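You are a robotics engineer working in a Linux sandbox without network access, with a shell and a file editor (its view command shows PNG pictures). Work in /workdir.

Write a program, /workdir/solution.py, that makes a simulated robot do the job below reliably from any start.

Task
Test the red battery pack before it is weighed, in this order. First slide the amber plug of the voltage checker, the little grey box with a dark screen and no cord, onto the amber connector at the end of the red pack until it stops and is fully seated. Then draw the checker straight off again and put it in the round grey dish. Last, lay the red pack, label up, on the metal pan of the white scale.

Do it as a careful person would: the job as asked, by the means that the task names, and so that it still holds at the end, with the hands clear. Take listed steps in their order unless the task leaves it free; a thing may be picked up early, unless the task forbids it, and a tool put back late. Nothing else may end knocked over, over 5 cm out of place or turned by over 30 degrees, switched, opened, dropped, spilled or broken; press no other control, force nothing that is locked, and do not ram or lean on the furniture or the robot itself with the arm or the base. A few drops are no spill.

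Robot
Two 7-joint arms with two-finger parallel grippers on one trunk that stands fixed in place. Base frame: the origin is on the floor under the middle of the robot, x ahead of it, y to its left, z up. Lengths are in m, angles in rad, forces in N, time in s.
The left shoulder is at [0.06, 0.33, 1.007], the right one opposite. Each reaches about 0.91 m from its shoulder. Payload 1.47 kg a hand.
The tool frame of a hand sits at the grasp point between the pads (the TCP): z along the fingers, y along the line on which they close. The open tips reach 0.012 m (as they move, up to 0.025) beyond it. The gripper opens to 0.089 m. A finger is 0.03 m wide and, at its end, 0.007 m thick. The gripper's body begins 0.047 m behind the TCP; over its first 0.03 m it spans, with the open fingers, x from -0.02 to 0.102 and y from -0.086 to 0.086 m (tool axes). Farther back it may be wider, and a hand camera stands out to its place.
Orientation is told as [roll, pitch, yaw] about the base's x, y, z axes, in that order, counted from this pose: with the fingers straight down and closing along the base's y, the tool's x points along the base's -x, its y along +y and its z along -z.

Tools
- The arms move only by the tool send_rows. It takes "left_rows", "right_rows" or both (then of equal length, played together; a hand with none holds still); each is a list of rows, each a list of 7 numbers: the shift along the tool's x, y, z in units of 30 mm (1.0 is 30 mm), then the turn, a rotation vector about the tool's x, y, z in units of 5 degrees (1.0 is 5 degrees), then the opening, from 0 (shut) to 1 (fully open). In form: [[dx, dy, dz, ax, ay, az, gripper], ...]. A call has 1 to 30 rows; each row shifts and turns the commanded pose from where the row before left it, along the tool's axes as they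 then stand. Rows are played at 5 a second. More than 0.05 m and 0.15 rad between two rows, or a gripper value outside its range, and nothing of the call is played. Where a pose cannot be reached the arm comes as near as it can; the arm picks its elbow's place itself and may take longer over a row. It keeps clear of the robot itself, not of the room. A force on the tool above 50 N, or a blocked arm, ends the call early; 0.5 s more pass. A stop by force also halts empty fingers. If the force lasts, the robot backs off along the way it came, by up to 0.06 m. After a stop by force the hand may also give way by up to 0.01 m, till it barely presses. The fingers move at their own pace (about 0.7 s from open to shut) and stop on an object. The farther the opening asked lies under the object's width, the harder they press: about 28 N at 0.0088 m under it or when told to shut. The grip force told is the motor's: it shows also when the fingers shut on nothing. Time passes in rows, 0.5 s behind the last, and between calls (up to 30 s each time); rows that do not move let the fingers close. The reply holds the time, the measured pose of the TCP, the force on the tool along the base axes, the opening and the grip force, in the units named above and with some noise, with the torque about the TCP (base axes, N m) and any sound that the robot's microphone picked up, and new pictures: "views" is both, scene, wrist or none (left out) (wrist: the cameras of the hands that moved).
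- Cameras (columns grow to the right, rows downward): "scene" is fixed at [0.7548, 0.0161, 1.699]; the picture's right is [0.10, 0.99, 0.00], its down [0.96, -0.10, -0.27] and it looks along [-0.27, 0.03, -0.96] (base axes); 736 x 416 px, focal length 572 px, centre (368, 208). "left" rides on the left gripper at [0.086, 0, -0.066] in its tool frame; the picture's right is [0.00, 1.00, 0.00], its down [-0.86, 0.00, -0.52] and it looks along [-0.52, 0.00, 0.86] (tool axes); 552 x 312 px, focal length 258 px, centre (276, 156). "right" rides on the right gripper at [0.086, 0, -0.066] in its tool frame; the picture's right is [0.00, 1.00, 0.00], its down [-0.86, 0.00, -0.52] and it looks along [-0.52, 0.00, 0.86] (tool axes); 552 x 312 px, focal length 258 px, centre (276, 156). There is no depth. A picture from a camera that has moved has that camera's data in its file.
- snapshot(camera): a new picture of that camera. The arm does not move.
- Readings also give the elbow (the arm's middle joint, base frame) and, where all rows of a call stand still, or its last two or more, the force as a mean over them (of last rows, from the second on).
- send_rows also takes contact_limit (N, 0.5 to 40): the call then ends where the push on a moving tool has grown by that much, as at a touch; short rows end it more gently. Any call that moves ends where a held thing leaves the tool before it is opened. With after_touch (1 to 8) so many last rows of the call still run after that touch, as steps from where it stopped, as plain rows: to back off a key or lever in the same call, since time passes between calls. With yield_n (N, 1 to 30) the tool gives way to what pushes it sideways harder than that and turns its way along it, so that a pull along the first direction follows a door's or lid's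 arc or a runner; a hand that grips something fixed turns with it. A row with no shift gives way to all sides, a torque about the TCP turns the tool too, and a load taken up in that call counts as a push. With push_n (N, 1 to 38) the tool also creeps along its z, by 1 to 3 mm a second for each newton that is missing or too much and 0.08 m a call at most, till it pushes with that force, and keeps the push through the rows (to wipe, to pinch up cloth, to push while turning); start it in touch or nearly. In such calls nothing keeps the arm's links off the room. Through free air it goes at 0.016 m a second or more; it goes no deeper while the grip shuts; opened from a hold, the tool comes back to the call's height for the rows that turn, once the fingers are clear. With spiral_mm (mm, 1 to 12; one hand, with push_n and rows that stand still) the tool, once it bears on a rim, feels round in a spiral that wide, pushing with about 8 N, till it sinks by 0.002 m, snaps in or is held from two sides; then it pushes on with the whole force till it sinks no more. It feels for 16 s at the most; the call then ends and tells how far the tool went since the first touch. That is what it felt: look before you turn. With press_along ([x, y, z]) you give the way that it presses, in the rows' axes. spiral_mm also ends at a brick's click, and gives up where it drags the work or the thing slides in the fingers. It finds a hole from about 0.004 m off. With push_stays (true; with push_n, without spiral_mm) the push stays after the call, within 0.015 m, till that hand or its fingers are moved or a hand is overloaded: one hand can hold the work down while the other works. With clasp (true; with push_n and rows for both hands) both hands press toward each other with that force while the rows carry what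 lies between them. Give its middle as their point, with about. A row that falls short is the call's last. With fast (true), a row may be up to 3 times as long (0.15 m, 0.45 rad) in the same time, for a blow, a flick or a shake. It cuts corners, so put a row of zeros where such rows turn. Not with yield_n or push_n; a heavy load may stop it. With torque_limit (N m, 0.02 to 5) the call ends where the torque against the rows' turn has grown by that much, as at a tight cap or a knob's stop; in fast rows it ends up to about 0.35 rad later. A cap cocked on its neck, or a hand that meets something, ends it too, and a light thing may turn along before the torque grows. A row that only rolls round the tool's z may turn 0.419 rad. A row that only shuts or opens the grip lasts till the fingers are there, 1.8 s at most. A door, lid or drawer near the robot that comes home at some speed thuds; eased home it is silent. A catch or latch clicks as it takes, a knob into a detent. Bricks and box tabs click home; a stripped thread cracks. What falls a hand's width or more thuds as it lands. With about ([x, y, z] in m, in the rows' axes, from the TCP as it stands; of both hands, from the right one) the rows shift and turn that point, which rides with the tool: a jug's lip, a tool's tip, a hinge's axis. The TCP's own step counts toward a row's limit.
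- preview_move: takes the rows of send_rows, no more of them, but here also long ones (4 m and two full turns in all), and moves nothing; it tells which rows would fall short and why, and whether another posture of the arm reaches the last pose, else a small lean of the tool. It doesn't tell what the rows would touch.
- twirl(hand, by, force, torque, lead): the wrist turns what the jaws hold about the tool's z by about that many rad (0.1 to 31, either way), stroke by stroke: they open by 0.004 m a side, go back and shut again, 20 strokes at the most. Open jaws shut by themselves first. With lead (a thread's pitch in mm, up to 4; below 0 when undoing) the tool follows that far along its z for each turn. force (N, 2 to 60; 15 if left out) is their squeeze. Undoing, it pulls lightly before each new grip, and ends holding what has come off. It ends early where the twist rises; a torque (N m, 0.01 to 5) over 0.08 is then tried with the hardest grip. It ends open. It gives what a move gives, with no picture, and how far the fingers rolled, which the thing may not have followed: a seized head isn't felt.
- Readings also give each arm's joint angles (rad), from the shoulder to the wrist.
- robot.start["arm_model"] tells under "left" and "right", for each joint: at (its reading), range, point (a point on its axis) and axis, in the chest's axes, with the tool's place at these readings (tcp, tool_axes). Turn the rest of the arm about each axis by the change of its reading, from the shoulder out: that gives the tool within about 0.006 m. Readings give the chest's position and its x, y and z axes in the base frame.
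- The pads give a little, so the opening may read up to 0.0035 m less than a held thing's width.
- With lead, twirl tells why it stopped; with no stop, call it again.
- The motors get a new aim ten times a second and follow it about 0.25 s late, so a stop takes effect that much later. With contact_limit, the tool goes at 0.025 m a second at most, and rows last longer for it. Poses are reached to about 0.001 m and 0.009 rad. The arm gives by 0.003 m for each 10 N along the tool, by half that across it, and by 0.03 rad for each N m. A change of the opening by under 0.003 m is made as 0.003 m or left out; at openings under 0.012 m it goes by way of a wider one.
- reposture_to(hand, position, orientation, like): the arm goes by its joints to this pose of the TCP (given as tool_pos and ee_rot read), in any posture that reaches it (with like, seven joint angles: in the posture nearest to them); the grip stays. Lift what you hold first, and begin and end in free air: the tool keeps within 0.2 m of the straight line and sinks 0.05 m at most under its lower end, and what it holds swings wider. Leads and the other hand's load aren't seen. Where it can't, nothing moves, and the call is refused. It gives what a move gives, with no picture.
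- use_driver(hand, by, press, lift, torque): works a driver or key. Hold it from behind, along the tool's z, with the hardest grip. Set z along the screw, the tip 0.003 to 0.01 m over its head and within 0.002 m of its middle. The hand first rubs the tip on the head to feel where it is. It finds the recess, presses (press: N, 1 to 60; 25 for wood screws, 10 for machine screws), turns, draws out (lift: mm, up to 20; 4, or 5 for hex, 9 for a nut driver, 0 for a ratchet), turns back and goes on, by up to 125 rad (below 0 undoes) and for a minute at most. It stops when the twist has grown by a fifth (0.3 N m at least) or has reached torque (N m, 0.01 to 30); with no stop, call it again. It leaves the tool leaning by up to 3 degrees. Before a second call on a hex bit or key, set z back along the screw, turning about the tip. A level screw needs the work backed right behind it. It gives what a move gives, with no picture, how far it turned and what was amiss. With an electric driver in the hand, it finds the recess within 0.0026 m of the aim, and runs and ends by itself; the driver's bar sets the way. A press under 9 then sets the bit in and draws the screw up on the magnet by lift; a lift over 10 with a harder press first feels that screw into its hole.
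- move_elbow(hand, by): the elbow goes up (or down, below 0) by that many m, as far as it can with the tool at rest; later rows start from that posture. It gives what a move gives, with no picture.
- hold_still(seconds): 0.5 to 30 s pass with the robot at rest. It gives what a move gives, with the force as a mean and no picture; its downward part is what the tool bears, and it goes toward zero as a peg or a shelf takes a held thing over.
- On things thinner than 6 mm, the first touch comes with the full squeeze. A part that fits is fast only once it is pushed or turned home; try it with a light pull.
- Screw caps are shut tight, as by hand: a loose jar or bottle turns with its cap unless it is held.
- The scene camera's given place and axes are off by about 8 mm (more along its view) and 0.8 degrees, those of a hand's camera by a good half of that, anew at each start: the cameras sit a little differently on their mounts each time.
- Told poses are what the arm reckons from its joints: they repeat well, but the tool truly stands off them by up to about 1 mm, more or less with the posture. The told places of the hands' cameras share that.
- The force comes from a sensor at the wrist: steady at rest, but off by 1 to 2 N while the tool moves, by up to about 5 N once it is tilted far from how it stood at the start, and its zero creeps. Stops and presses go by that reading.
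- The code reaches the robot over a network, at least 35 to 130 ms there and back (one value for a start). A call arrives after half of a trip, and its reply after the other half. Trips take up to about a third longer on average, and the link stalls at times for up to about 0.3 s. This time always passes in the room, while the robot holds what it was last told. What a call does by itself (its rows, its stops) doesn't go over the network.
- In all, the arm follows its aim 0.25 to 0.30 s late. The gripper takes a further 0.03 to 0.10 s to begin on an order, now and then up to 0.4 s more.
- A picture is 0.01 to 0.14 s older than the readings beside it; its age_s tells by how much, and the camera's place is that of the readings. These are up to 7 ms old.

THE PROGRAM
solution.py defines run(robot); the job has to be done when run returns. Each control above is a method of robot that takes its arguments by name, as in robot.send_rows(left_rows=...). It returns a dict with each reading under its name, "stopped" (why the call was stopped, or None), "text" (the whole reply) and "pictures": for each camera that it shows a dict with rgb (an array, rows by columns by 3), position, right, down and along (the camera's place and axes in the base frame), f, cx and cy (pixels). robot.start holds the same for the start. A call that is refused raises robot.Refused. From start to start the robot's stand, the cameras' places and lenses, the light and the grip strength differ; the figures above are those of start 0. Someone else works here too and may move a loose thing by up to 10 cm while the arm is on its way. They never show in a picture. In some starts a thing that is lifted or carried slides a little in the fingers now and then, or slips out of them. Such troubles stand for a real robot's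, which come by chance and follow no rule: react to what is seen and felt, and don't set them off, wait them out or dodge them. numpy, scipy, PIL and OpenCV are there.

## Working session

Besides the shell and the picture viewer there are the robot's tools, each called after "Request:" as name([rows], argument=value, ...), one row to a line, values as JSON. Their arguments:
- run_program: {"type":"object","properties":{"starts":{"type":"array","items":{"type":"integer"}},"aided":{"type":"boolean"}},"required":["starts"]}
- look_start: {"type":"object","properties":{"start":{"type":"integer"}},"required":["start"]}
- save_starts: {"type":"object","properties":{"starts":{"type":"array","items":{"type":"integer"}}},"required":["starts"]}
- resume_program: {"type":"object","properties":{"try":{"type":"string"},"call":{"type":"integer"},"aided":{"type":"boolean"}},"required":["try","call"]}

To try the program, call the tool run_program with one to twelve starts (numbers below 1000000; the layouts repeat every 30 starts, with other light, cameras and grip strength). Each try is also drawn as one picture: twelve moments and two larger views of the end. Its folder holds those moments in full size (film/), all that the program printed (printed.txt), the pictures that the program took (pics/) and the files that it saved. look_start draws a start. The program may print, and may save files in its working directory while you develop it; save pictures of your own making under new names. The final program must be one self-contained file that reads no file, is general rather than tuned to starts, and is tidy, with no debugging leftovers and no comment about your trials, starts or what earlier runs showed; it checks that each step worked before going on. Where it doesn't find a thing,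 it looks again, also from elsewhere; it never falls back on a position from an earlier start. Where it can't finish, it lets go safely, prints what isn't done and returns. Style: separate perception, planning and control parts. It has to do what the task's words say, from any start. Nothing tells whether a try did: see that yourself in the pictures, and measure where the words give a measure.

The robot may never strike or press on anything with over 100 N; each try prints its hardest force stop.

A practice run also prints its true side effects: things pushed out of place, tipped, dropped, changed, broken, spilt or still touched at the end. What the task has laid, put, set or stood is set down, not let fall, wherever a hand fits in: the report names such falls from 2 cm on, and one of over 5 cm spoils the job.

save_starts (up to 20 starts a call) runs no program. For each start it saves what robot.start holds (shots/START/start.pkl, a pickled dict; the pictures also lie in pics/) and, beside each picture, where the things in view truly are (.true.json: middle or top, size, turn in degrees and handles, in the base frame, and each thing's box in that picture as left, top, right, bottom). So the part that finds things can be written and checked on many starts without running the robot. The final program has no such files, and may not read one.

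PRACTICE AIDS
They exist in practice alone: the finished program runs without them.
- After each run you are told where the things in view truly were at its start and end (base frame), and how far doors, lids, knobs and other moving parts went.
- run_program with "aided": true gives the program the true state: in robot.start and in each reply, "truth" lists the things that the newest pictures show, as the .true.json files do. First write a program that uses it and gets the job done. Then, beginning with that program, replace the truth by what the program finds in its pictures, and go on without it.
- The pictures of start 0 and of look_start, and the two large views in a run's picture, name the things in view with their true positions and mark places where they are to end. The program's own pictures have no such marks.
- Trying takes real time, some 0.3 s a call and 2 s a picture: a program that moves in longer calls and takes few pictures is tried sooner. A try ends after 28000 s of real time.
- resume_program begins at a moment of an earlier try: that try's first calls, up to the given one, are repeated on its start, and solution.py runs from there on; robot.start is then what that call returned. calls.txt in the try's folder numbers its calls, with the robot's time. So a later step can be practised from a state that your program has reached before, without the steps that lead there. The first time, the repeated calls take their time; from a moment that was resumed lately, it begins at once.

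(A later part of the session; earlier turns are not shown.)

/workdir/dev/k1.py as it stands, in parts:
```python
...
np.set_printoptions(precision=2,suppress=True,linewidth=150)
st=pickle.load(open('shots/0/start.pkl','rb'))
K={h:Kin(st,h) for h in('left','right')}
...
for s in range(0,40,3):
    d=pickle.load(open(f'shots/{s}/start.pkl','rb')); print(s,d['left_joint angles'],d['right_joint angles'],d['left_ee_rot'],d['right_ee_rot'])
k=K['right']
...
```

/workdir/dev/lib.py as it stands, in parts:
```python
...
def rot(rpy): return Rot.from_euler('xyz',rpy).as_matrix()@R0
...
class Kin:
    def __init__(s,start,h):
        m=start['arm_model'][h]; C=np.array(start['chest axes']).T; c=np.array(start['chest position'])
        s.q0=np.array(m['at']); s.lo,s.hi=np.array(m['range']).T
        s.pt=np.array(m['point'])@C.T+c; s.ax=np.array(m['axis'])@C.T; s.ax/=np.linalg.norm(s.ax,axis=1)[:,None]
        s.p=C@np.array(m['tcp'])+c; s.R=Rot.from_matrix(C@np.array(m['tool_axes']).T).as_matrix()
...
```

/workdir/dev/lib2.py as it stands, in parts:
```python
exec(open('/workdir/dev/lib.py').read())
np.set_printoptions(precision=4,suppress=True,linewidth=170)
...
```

```bash
cd /workdir; cut -c1-120 runs/010_start3/printed.txt | awk '/==/{n=0} {n++; if(n<=3) print}' | sed 's/FR.*\] //'
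```

```text
L-R [  0.6 109.9   4.2] Ly 0.0874 FL [ 0.2  0.  -0.4]   92.7
pr [ 0.6197 -0.0225  0.7783]
== offset 0 0 [ -0.3 107.5   3.4]
L-R [-0.5 94.7  3.3] Ly 0.07 FL [-0.2  1.  -0.6] stopped in row 11 (l  97.9
L-R [-0.7 93.6  3.5] Ly 0.0584 FL [ 0.1  1.2 -0.7] stopped in row 14 (l snap 101.3
== offset 1 0 [  0.1 107.9   3.6]
L-R [-0.1 94.8  3.4] Ly 0.0568 FL [-0.1  0.8 -0.6] stopped in row 11 (l  109.3
L-R [-0.1 93.3  3.6] Ly 0.0434 FL [-0.4  1.5 -0.9] stopped in row 15 (l snap 113.0
== offset 2 0 [  2.  108.2   3.8]
L-R [ 1.  94.6  3. ] Ly 0.0416 FL [-0.1  0.9 -0.8] stopped in row 11 (l  119.5
L-R [ 0.8 93.2  2.9] Ly 0.0285 FL [-0.3  1.9 -0.9] stopped in row 15 (l snap 123.1
== offset 3 0 [  2.9 107.8   3.4]
L-R [ 1.8 94.5  2.4] Ly 0.0268 FL [ 0.   0.7 -0.4] stopped in row 11 (l  131.2
L-R [ 1.7 92.7  2.9] Ly 0.0127 FL [-0.6  2.2 -0.4] stopped in row 15 (l snap 134.8
== offset 4 0 [  3.8 108.6   3.1]
L-R [ 2.3 94.1  2.8] Ly 0.0119 FL [ 0.  1. -1.] stopped in row 11 (l  143.0
L-R [ 2.  92.3  2.4] Ly -0.0015 FL [-0.3  2.1 -0.7] stopped in row 14 (l snap 146.6
== offset -1 0 [ -1.1 107.9   3.5]
L-R [-1.5 92.6  4. ] Ly -0.0036 FL [ 0.3  1.  -0.3] stopped in row 12 (l  154.2
L-R [-1.5 92.2  3.6] Ly -0.0161 FL [ 0.   0.8 -0.4] stopped in row 14 (l  157.6
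== offset -2 0 [ -2.4 107.7   4.3]
L-R [-2.4 92.4  4.2] Ly -0.0183 FL [ 0.1  0.5 -0.4] stopped in row 12 (l  165.7
L-R [-2.1 92.1  3.8] Ly -0.0286 FL [ 0.   1.  -0.2] stopped in row 13 (l  168.9
== offset -3 0 [ -3.5 107.9   3.3]
L-R [-2.7 92.1  3.7] Ly -0.0302 FL [ 0.5  0.8 -0.4] stopped in row 12 (l  177.0
L-R [-2.8 91.7  3.1] Ly -0.0419 FL [ 0.5  0.7 -0.9] stopped in row 13 (l  180.2
== offset -4 0 [ -4.5 107.9   3.1]
L-R [-4.1 92.7  3.7] Ly -0.0421 FL [ 0.4  0.3 -0.6] stopped in row 12 (l  188.3
L-R [-3.7 92.   3.4] Ly -0.053 FL [ 0.3  0.7 -0.6] stopped in row 13 (l  191.4
== offset 0 1 [ -1.  107.8   4.1]
L-R [-0.7 91.9  3.5] Ly -0.0549 FL [-0.1  0.7 -0.7] stopped in row 12 (l  199.6
L-R [ 0.  91.3  3.4] Ly -0.0664 FL [ 0.1  1.4 -0.6] stopped in row 13 (l  202.8
== offset 0 2 [ -0.3 108.4   5.4]
L-R [ 0.  91.6  5.9] Ly -0.0674 FL [ 0.3  1.  -1. ] stopped in row 12 (l  210.8
L-R [ 0.3 90.9  5.4] Ly -0.08 FL [ 0.2  0.8 -0.8] stopped in row 14 (l  214.2
== offset 0 3 [ -0.7 108.3   7. ]
L-R [-0.6 85.2  6.8] Ly -0.0871 FL [ 0.1  1.1 -0.7] stopped in row 14 (l  222.8
L-R [ 1.1 82.7  7.6] Ly -0.1016 FL [ 0.7  1.2 -0.5] stopped in row 12 (l  225.8
== offset 0 -1 [ -0.5 108.4   2.6]
L-R [-0.3 92.1  2.2] Ly -0.0941 FL [ 0.4  1.2 -0.5] stopped in row 11 (l  233.8
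L-R [ 0.2 91.2  3.2] Ly -0.1056 FL [ 0.3  1.2 -0.8] stopped in row 12 (l  236.8
== offset 0 -2 [ -0.3 108.4   1.2]
L-R [ 0.2 91.5  1. ] Ly -0.1068 FL [ 0.4  0.8 -0.6] stopped in row 12 (l  245.0
L-R [-0.2 91.2  0.7] Ly -0.1146 FL [ 1.8  9.7 -0.2]   247.6
== offset 0 -3 [ -0.7 107.7   0. ]
L-R [-0.5 91.5 -0.4] Ly -0.1097 FL [ 0.6  1.1 -0.4] stopped in row 13 (l  255.8
L-R [-0.7 91.5  0.6] Ly -0.1126 FL [ 1.2  4.1 -0.5]   257.3
```

```bash
cd /workdir; cat > dev/t1.py <<'E'
import pickle,numpy as np,cv2
L=pickle.load(open('runs/010_start3/log.pkl','rb'))
ims=[[],[]]
for tag,c,r in L:
    if c!='left':continue
    st=r['state']
    tr={t['name'][:3]:t for t in r['truth'] if t['name'] in('red battery pack','voltage checker')}
    if tag[0] not in 'ts': print(tag,st['left_ee_rot'],st['right_ee_rot'],st['right_tool_pos'],[(t['centre'],t['yaw'],t['tilt'],t['foot_top_z']) for t in tr.values()])
    if tag[0]!='t' and tag.strip('s ') in('0 0','2 0','4 0','-1 0','-3 0','0 1','0 2','0 -1'):
        im=cv2.resize(r['pictures']['left']['rgb'][225:305,245:315,::-1],None,fx=3,fy=3,interpolation=cv2.INTER_CUBIC); cv2.putText(im,tag,(3,14),0,0.5,(0,255,255),1)
        ims[tag[0]=='s'].append(im)
cv2.imwrite('v/a.png',np.vstack([np.hstack(i) for i in ims]))
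E
python3 dev/t1.py
```

```text
0 0 [0.002, -0.208, -1.571] [0.002, -0.206, 1.571] [0.6198, -0.0226, 0.7783] [([0.619, -0.012, 0.76], 180.0, 90, [0.75, 0.771]), ([0.62, 0.073, 0.761], -180.0, 90, [0.754, 0.767])]
1 0 [-0.003, -0.204, -1.567] [0.002, -0.201, 1.566] [0.6235, -0.0354, 0.7783] [([0.623, -0.024, 0.761], 180.0, 90, [0.75, 0.771]), ([0.624, 0.061, 0.761], -180.0, 90, [0.754, 0.768])]
2 0 [0.002, -0.211, -1.574] [0.0, -0.188, 1.553] [0.628, -0.0497, 0.7784] [([0.628, -0.039, 0.761], 179.0, 90, [0.75, 0.772]), ([0.63, 0.047, 0.761], 180.0, 91, [0.754, 0.768])]
3 0 [0.002, -0.199, -1.575] [0.0, -0.178, 1.541] [0.6327, -0.0647, 0.7788] [([0.633, -0.054, 0.761], 178.0, 91, [0.75, 0.772]), ([0.636, 0.032, 0.761], 180.0, 90, [0.755, 0.768])]
4 0 [-0.005, -0.206, -1.572] [0.0, -0.169, 1.529] [0.6377, -0.0797, 0.7789] [([0.638, -0.07, 0.761], 178.0, 91, [0.75, 0.772]), ([0.642, 0.017, 0.761], 180.0, 91, [0.754, 0.768])]
-1 0 [0.002, -0.204, -1.573] [-0.002, -0.157, 1.517] [0.6421, -0.0935, 0.7792] [([0.642, -0.083, 0.761], 177.0, 91, [0.75, 0.773]), ([0.641, 0.003, 0.762], 180.0, 91, [0.755, 0.769])]
-2 0 [0.003, -0.201, -1.581] [-0.002, -0.145, 1.505] [0.6459, -0.1081, 0.7798] [([0.646, -0.098, 0.762], 176.0, 92, [0.75, 0.774]), ([0.644, -0.012, 0.763], 179.0, 90, [0.756, 0.77])]
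-3 0 [-0.001, -0.206, -1.569] [-0.004, -0.134, 1.494] [0.6493, -0.1207, 0.7803] [([0.65, -0.111, 0.762], 176.0, 93, [0.749, 0.774]), ([0.646, -0.024, 0.763], -180.0, 91, [0.756, 0.769])]
-4 0 [-0.004, -0.211, -1.574] [-0.004, -0.12, 1.48] [0.6526, -0.133, 0.781] [([0.653, -0.124, 0.762], 175.0, 93, [0.749, 0.775]), ([0.648, -0.037, 0.763], 180.0, 91, [0.756, 0.771])]
0 1 [0.0, -0.199, -1.578] [-0.007, -0.108, 1.468] [0.6559, -0.1453, 0.7813] [([0.657, -0.136, 0.763], 174.0, 94, [0.749, 0.776]), ([0.655, -0.049, 0.764], 180.0, 90, [0.758, 0.771])]
0 2 [0.003, -0.208, -1.58] [-0.008, -0.096, 1.454] [0.6589, -0.1577, 0.7819] [([0.66, -0.149, 0.763], 173.0, 95, [0.749, 0.777]), ([0.659, -0.061, 0.766], 179.0, 91, [0.759, 0.773])]
0 3 [-0.002, -0.204, -1.569] [-0.012, -0.082, 1.438] [0.662, -0.1709, 0.7825] [([0.663, -0.162, 0.764], 172.0, 96, [0.749, 0.778]), ([0.661, -0.074, 0.768], -180.0, 91, [0.762, 0.775])]
0 -1 [-0.011, -0.208, -1.571] [0.0, -0.101, 1.414] [0.6653, -0.1842, 0.7814] [([0.666, -0.175, 0.763], 171.0, 95, [0.749, 0.777]), ([0.665, -0.088, 0.763], 180.0, 91, [0.756, 0.77])]
0 -2 [0.011, -0.205, -1.569] [-0.004, -0.089, 1.4] [0.6681, -0.197, 0.7819] [([0.669, -0.188, 0.763], 170.0, 95, [0.749, 0.778]), ([0.668, -0.1, 0.762], -180.0, 91, [0.755, 0.769])]
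0 -3 [0.002, -0.204, -1.571] [-0.004, -0.089, 1.4] [0.6683, -0.1986, 0.7819] [([0.67, -0.19, 0.763], 170.0, 95, [0.749, 0.778]), ([0.668, -0.102, 0.761], -180.0, 91, [0.754, 0.768])]
```

View /workdir/v/a.png

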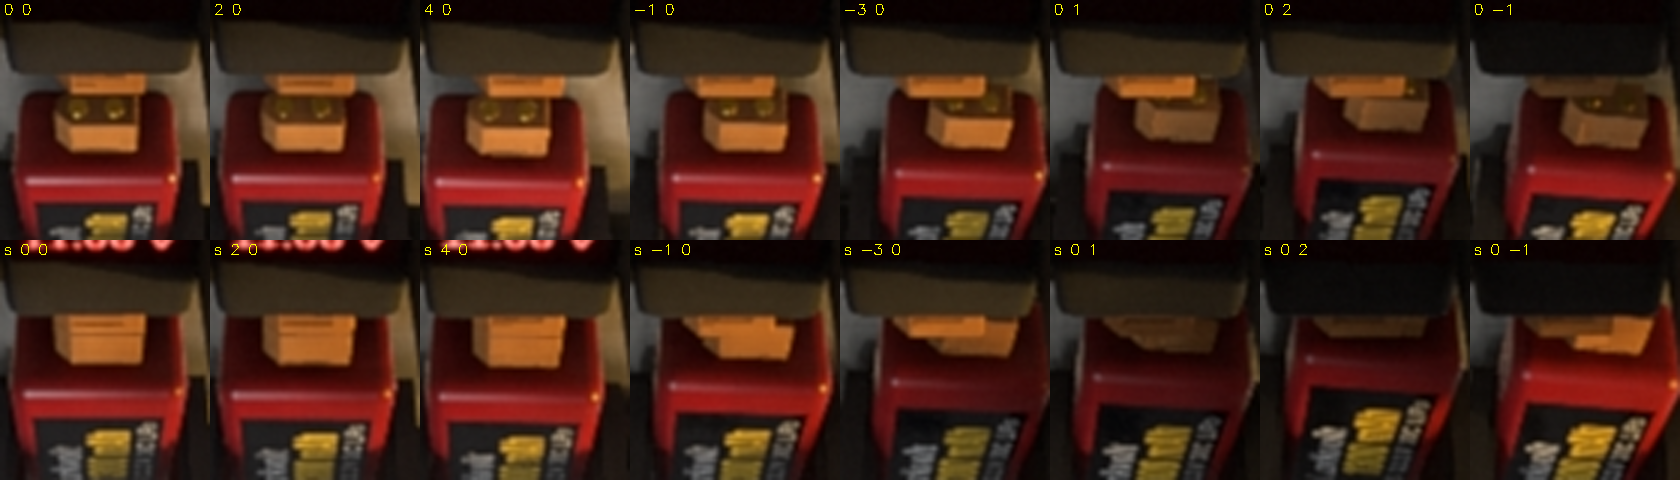

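```bash
cd /workdir; cat > dev/t2.py <<'E'
import pickle,numpy as np,cv2
L=pickle.load(open('runs/006_start3/log.pkl','rb'))
im=[r['pictures'][c]['rgb'] for t,c,r in L if c=='right'][0]
g=(255*(im/255.)**0.55).astype(np.uint8)[:,:,::-1]
a=cv2.resize(g[205:312,70:195],None,fx=6,fy=6,interpolation=cv2.INTER_CUBIC);b=cv2.resize(g[205:312,375:500],None,fx=6,fy=6,interpolation=cv2.INTER_CUBIC)
for i,x0 in((a,70),(b,375)):
    for x in range((x0//10+1)*10,x0+125,10):
        cv2.line(i,((x-x0)*6+3,0),((x-x0)*6+3,8),(0,0,255));cv2.putText(i,str(x),((x-x0)*6-10,22),0,0.4,(0,0,255))
    for y in range(210,312,10):
        cv2.line(i,(0,(y-205)*6+3),(8,(y-205)*6+3),(0,0,255));cv2.putText(i,str(y),(10,(y-205)*6+7),0,0.4,(0,0,255))
cv2.imwrite('v/a.png',np.hstack([a,b]))
r=[r for t,c,r in L if c=='right'][0]
exec(open('dev/lib.py').read())
st=r['state'];R=rot(st['right_ee_rot']);p=r['pictures']['right']
print(R.T@(p['position']-st['right_tool_pos']),R.T@p['right'],R.T@p['down'],R.T@p['along'])
for s in range(0,40,5):
    st=pickle.load(open(f'shots/{s}/start.pkl','rb'))
    for h in('left','right'):
        R=rot(st[h+'_ee_rot']);p=st['pictures'][h]
        print(np.round(R.T@(p['position']-st[h+'_tool_pos']),4),np.round(R.T@p['along'],3),p['f'],end=' | ')
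    print()
E
python3 dev/t2.py
```

```text
[ 0.08523177  0.0001444  -0.06654273] [-2.03736813e-03  1.00001085e+00 -8.42689815e-04] [-0.85591769 -0.00218967 -0.51705087] [-5.17049853e-01 -3.01711265e-04  8.55933390e-01]
[ 0.0863  0.0004 -0.0676] [-0.517 -0.     0.856] 257.7 | [ 0.0877  0.     -0.0659] [-0.517  0.     0.856] 257.7 | 
[ 0.0863 -0.0006 -0.0677] [-0.516  0.     0.856] 257.7 | [ 0.0857  0.0007 -0.0659] [-0.516 -0.001  0.856] 257.7 | 
[ 0.0868  0.0002 -0.0677] [-0.517 -0.     0.856] 257.7 | [ 0.0858 -0.0007 -0.0658] [-0.517 -0.001  0.856] 257.7 | 
[ 0.0866  0.0006 -0.0679] [-0.518 -0.002  0.855] 257.7 | [ 0.0873 -0.0007 -0.0661] [-0.517 -0.     0.856] 257.7 | 
[ 0.0858 -0.0001 -0.0681] [-0.516  0.001  0.856] 257.7 | [ 0.087   0.001  -0.0657] [-0.518  0.001  0.856] 257.7 | 
[ 0.0866 -0.0003 -0.0672] [-0.517 -0.     0.856] 257.7 | [ 0.0861 -0.0006 -0.0658] [-0.517 -0.001  0.856] 257.7 | 
[ 0.0866  0.0002 -0.0676] [-0.517 -0.001  0.856] 257.7 | [ 0.0867 -0.0008 -0.0662] [-0.518 -0.001  0.855] 257.7 | 
[ 0.0868 -0.0001 -0.0673] [-0.517 -0.001  0.856] 257.7 | [ 0.0876  0.0009 -0.0646] [-0.516 -0.001  0.856] 257.7 | 
```

View /workdir/v/a.png

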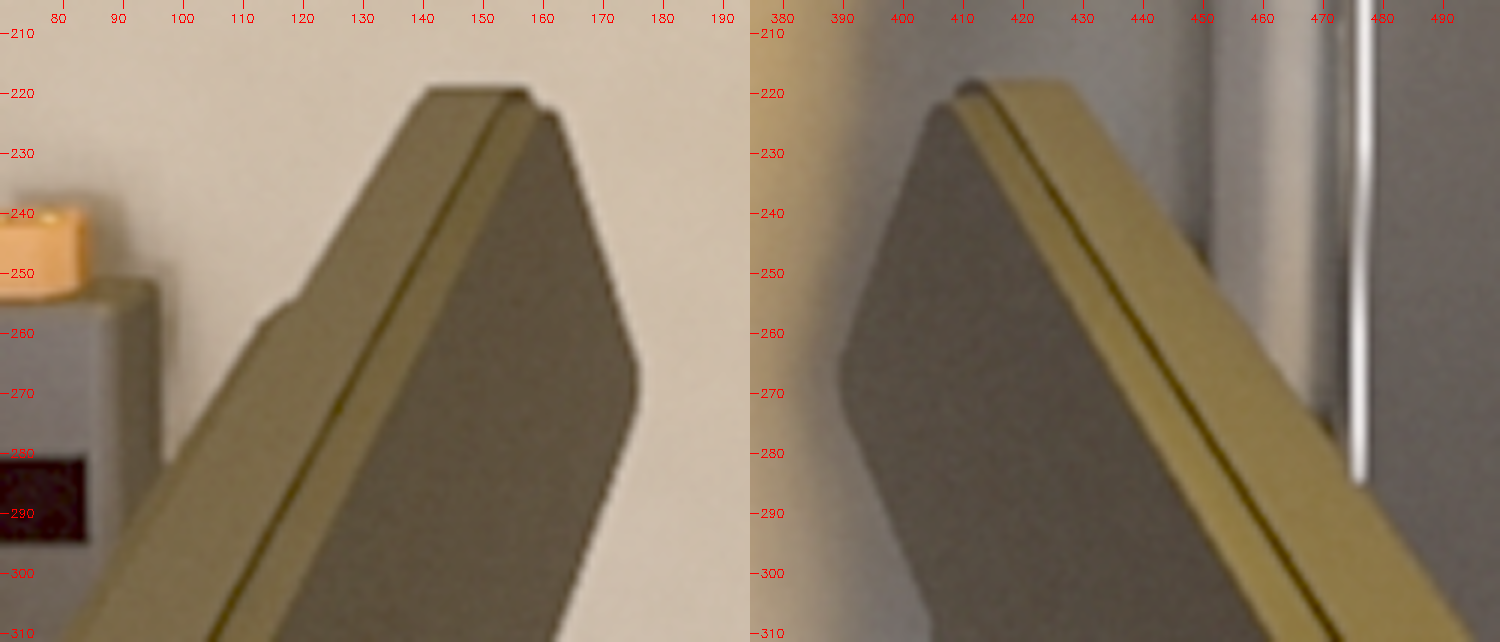

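```bash
cd /workdir; cat > dev/t3.py <<'E'
exec(open('dev/lib.py').read())
np.set_printoptions(precision=1,suppress=True,linewidth=150)
for run in('006_start3','004_start0'):
  L=pickle.load(open(f'runs/{run}/log.pkl','rb'))
  for t,c,r in L[:24:2]:
    if c=='scene':continue
    st=r['state'];R=rot(st[c+'_ee_rot']);p=r['pictures'][c]
    print(c,st[c+'_tool_pos'],st[c+'_ee_rot'],R.T@(p['position']-st[c+'_tool_pos'])*1e3,R.T@p['along']*1e3,p['age_s'])
E
python3 dev/t3.py
```

```text
right [0.6823, -0.0, 0.8793] [0.006, 0.525, -3.138] [ 85.2   0.1 -66.5] [-517.    -0.3  855.9] 0.019
right [0.7105, -0.0002, 0.7792] [0.0, 0.211, -3.141] [ 85.3  -0.2 -66.2] [-516.3    0.6  856.5] 0.028
right [0.61, -0.0017, 0.7938] [0.0, 0.211, 1.567] [ 86.    1.1 -65.8] [-515.5   -0.8  856.9] 0.05
right [0.6095, -0.0015, 0.8299] [0.0, 0.21, 1.569] [ 86.3   0.8 -65.7] [-516.6   -0.4  856.3] 0.035
right [0.6097, -0.1491, 0.8988] [-0.002, 0.424, 1.569] [ 85.9   1.1 -66.2] [-514.1    1.5  857.7] 0.033
left [0.6109, 0.1693, 0.8187] [0.0, 0.217, 3.142] [ 86.6  -0.1 -67.3] [-517.7   -0.   855.5] 0.027
left [0.6104, 0.17, 0.7788] [-0.002, 0.209, 3.14] [ 87.   -0.1 -67.8] [-516.5    1.1  856.3] 0.035
left [0.6103, 0.1696, 0.7943] [-0.002, 0.209, 3.14] [ 86.6  -0.6 -68.2] [-516.4    1.   856.4] 0.026
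left [0.6097, 0.1053, 0.7788] [0.0, 0.209, 1.567] [ 86.2  -0.5 -68.3] [-515.2   -0.1  857. ] 0.041
left [0.6113, 0.1005, 0.8169] [0.0, 0.0, 2.356] [ 86.2  -0.4 -68.1] [-516.2    0.1  856.4] 0.035
left [0.6101, 0.1006, 0.8167] [0.002, -0.002, -2.362] [ 86.6  -0.1 -67.8] [-517.7   -0.   855.5] 0.049
right [0.5799, -0.2499, 0.9799] [-0.002, 0.0, 3.142] [ 85.7  -0.1 -66. ] [-517.8    0.2  855.5] 0.094
left [0.5901, 0.1697, 0.8192] [0.002, 0.522, -3.138] [ 87.6  -0.6 -67.4] [-517.2   -0.3  855.9] 0.1
left [0.6211, 0.1698, 0.8001] [-0.009, 0.178, 3.138] [ 86.9  -0.5 -67.6] [-517.3    0.3  855.8] 0.107
left [0.6008, 0.3196, 0.9005] [-0.002, -0.004, -3.142] [ 86.7  -0.5 -67.6] [-517.8    1.3  855.5] 0.097
right [0.6803, -0.0006, 0.8201] [-0.004, 0.522, 3.138] [ 85.3  -0.3 -66.5] [-517.3    0.5  855.8] 0.108
right [0.5799, -0.0296, 0.7897] [-0.003, 0.0, -3.14] [ 85.5  -0.3 -66. ] [-518.1    0.8  855.4] 0.114
right [0.5798, -0.0306, 0.7849] [-0.004, 0.0, 3.135] [ 85.7  -0.3 -65.8] [-517.7    1.   855.5] 0.089
right [0.5801, -0.03, 0.7853] [-0.003, 0.002, 3.135] [ 85.4   0.1 -65.9] [-516.8   -0.3  856.1] 0.086
right [0.5796, -0.0299, 0.7852] [0.004, -0.007, 3.135] [ 85.    0.1 -66. ] [-517.2    0.3  855.8] 0.091
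```

```bash
cd /workdir; cat > dev/fing.py <<'E'
# finger outline: back-project hand-picked pixels with the nominal camera, then fit over many starts
exec(open('dev/lib.py').read())
import cv2
from scipy.ndimage import map_coordinates
np.set_printoptions(precision=2,suppress=True,linewidth=170)
AX=np.array([[0,1,0],[-0.856,0,-0.517],[-0.517,0,0.856]]);AX/=np.linalg.norm(AX,axis=1)[:,None]
CP=np.array([0.086,0,-0.066]);F=257.7;C=np.array([275.5,155.5])
def proj(X,d):
    A=AX@Rot.from_rotvec(d[3:]).as_matrix().T
    c=(X-CP-d[:3])@A.T; return c[...,:2]/c[...,2:]*F+C
W=0.0445
def segs(g):
    zt,xf,xn,zt2,y4,y5=g; out=[]
    for s in(-1,1):
        out+=[([-.011,s*W,zt],[.011,s*W,zt],[0,0,1]),([-xf,s*W,-.008],[-xf,s*W,.008],[-1,0,0]),([xn,s*(W+.003),zt2],[xn,s*(W+.0058),zt2],[0,0,1]),
              ([xn,s*(W+y4),-.001],[xn,s*(W+y4),.010],[0,s,0]),([xn,s*(W+y5),-.019],[xn,s*(W+y5),-.006],[0,s,0])]
    return np.array(out,float)
def pts(g,d,n=8):
    S=segs(g);t=np.linspace(0,1,n)[None,:,None];X=S[:,None,0]*(1-t)+S[:,None,1]*t
    uv=proj(X,d);T=uv[:,-1]-uv[:,0];N=np.stack([T[:,1],-T[:,0]],1);N/=np.linalg.norm(N,axis=1)[:,None]
    o=proj(X[:,0]+1e-3*S[:,2],d)-uv[:,0];N*=np.sign((N*o).sum(1))[:,None]
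    return uv.reshape(-1,2),np.repeat(N,n,0)
def search(L,uv,N,k):
    s=np.arange(-k-1,k+1.01,.25);P=uv[:,None]+s[None,:,None]*N[:,None]
    v=map_coordinates(L,[P[...,1],P[...,0]],order=1,mode='nearest');c=v[:,8:]-v[:,:-8];s=s[4:-4]
    i=(c*np.exp(-.5*(s/k)**2)).argmax(1);return uv+s[i][:,None]*N,np.clip(c[np.arange(len(i)),i]/.4,0,1)*(uv[:,1]<309)
def fit(L,g):
    best=None
    uv,N=pts(g,np.zeros(6))
    for a in np.arange(-7,7.1,1):
      for b in np.arange(-7,7.1,1):
        for c in(-5,-2.5,0,2.5,5):
            d=np.r_[a*1e-3*AX[0]+b*1e-3*AX[1]+c*1e-3*AX[2],0,0,0];uv,_=pts(g,d,3);n=N[::8].repeat(3,0)
            o=uv+2*n;i=uv-2*n
            sc=np.clip(map_coordinates(L,o.T[::-1],order=1,mode='nearest')-map_coordinates(L,i.T[::-1],order=1,mode='nearest'),0,.6).mean()
            if best is None or sc>best[0]:best=(sc,d)
    d=best[1]
    for k in(5,3,2,2):
        uv,N=pts(g,d);T,w=search(L,uv,N,k)
        f=lambda x:np.r_[((pts(g,x)[0]-T)*N).sum(1)*w/.4,x[:3]/.003,x[3:]/.005]
        d=least_squares(f,d,loss='cauchy',x_scale=1e-3).x
    return d,T,N,w
def lum(im): return cv2.GaussianBlur(np.log(im.astype(np.float32).mean(2)+12),(0,0),.7)
if __name__=='__main__':
    ims=[lum(pickle.load(open(f'shots/{s}/start.pkl','rb'))['pictures'][h]['rgb']) for s in range(40) for h in('left','right')]
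    g=np.array([.0112,.015,.015,.012,.007,.0085])
    for it in range(3):
        R=[fit(L,g) for L in ims]
        e=np.array([np.median(np.abs(((pts(g,d)[0]-T)*N).sum(1))) for d,T,N,w in R]); ok=[r for r,x in zip(R,e) if x<np.percentile(e,75)]
        D=np.array([r[0] for r in ok]); m=D.mean(0)
        g=least_squares(lambda x:np.concatenate([((pts(x,d-m)[0]-T)*N).sum(1)*w/.4 for d,T,N,w in ok]),g,loss='cauchy',x_scale=1e-3).x
        print(g*1e3,'mean',m*1e3,'sd',D.std(0)*1e3,'res',np.percentile(e,[10,50,75,90]))
    print(D[:10]*1e3)
E
time python3 dev/fing.py
```

```text
[11.26 15.78 14.2  10.52  6.06  7.3 ] mean [  2.92  -0.03   1.78  -2.06 -16.92  -2.74] sd [ 2.29  1.38  4.44 10.12 16.34  9.56] res [0.19 0.25 0.27 0.37]
[11.7  15.74 15.17  9.89  5.9   7.06] mean [-1.19 -0.23 -0.86 -1.93 10.76 -2.44] sd [ 3.04  2.42  4.28 10.53 15.    9.88] res [0.2  0.26 0.3  0.51]
[11.61 16.08 15.27  9.48  5.91  6.96] mean [-0.42  0.05  0.24 -1.22  3.17 -1.61] sd [ 2.68  1.29  4.21  9.44 14.44  8.9 ] res [0.05 0.22 0.24 0.43]
[[  0.88  -0.32   2.38 -16.38   9.66 -10.03]
 [ -3.04  -2.01  -1.52   6.     0.39   9.38]
 [ -4.19   1.05   3.99   0.13 -21.27 -10.46]
 [ -3.97   0.88   1.81  -7.76  -7.54  -2.3 ]
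 [ -1.84   2.33  -2.3  -17.88  -8.35 -12.79]
 [ -2.94  -0.94   3.06   2.35 -22.99  -2.15]
 [  1.42   1.45  -6.15 -11.81  18.13 -10.41]
 [  1.35   1.66  -5.62  -5.31  19.04  -4.13]
 [ -3.43  -0.94   0.4   11.55 -18.02   0.42]
 [ -3.1    0.69   3.67  -2.31 -12.67 -11.07]]
real	0m35.141s
user	0m36.190s
sys	0m0.200s
```

```bash
cd /workdir; cat > dev/orth.py <<'E'
exec(open('dev/lib.py').read())
import cv2
def ortho(p,c,z,half,res):
    xs=np.arange(-half[0],half[0],res)+res/2;ys=np.arange(-half[1],half[1],res)+res/2
    X=np.stack(np.broadcast_arrays(c[0]+xs[:,None],c[1]+ys[None,:],z),-1)-p['position']
    d=X@p['along'];u=X@p['right']/d*p['f']+p['cx']-.5;v=X@p['down']/d*p['f']+p['cy']-.5
    im=cv2.remap(p['rgb'][:,:,::-1].copy(),u.astype('f4'),v.astype('f4'),cv2.INTER_CUBIC)
    st=0.01 if half[0]<0.07 else 0.02
    for k in range(-20,21):
        a=int((k*st+half[0])/res);b=int((k*st+half[1])/res)
        cv2.line(im,(0,a),(8,a),(0,0,255));cv2.putText(im,str(round(k*st*1e3)),(9,a+4),0,.35,(0,0,255))
        cv2.line(im,(b,0),(b,8),(0,0,255));cv2.putText(im,str(round(k*st*1e3)),(b-8,18),0,.35,(0,0,255))
    return im
L=pickle.load(open('runs/004_start0/log.pkl','rb'))
pk=[r['pictures'][c] for t,c,r in L]
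s=pickle.load(open('shots/0/start.pkl','rb'))['pictures']
a=ortho(pk[9],[.711,0],.771,(.05,.03),.0002);b=ortho(pk[4],[.621,.17],.763,(.05,.03),.0002);c=ortho(pk[3],[.59,.27],.77,(.0625,.0625),.00025);d=ortho(s['scene'],[.64,-.21],.772,(.125,.09),.0005)
e=ortho(pk[0],[.64,-.21],.772,(.125,.09),.0005)
cv2.imwrite('v/a.png',np.hstack([x[:500] for x in(a,b,c,d,e)]))
E
python3 dev/orth.py
```

```text
(no output)
```

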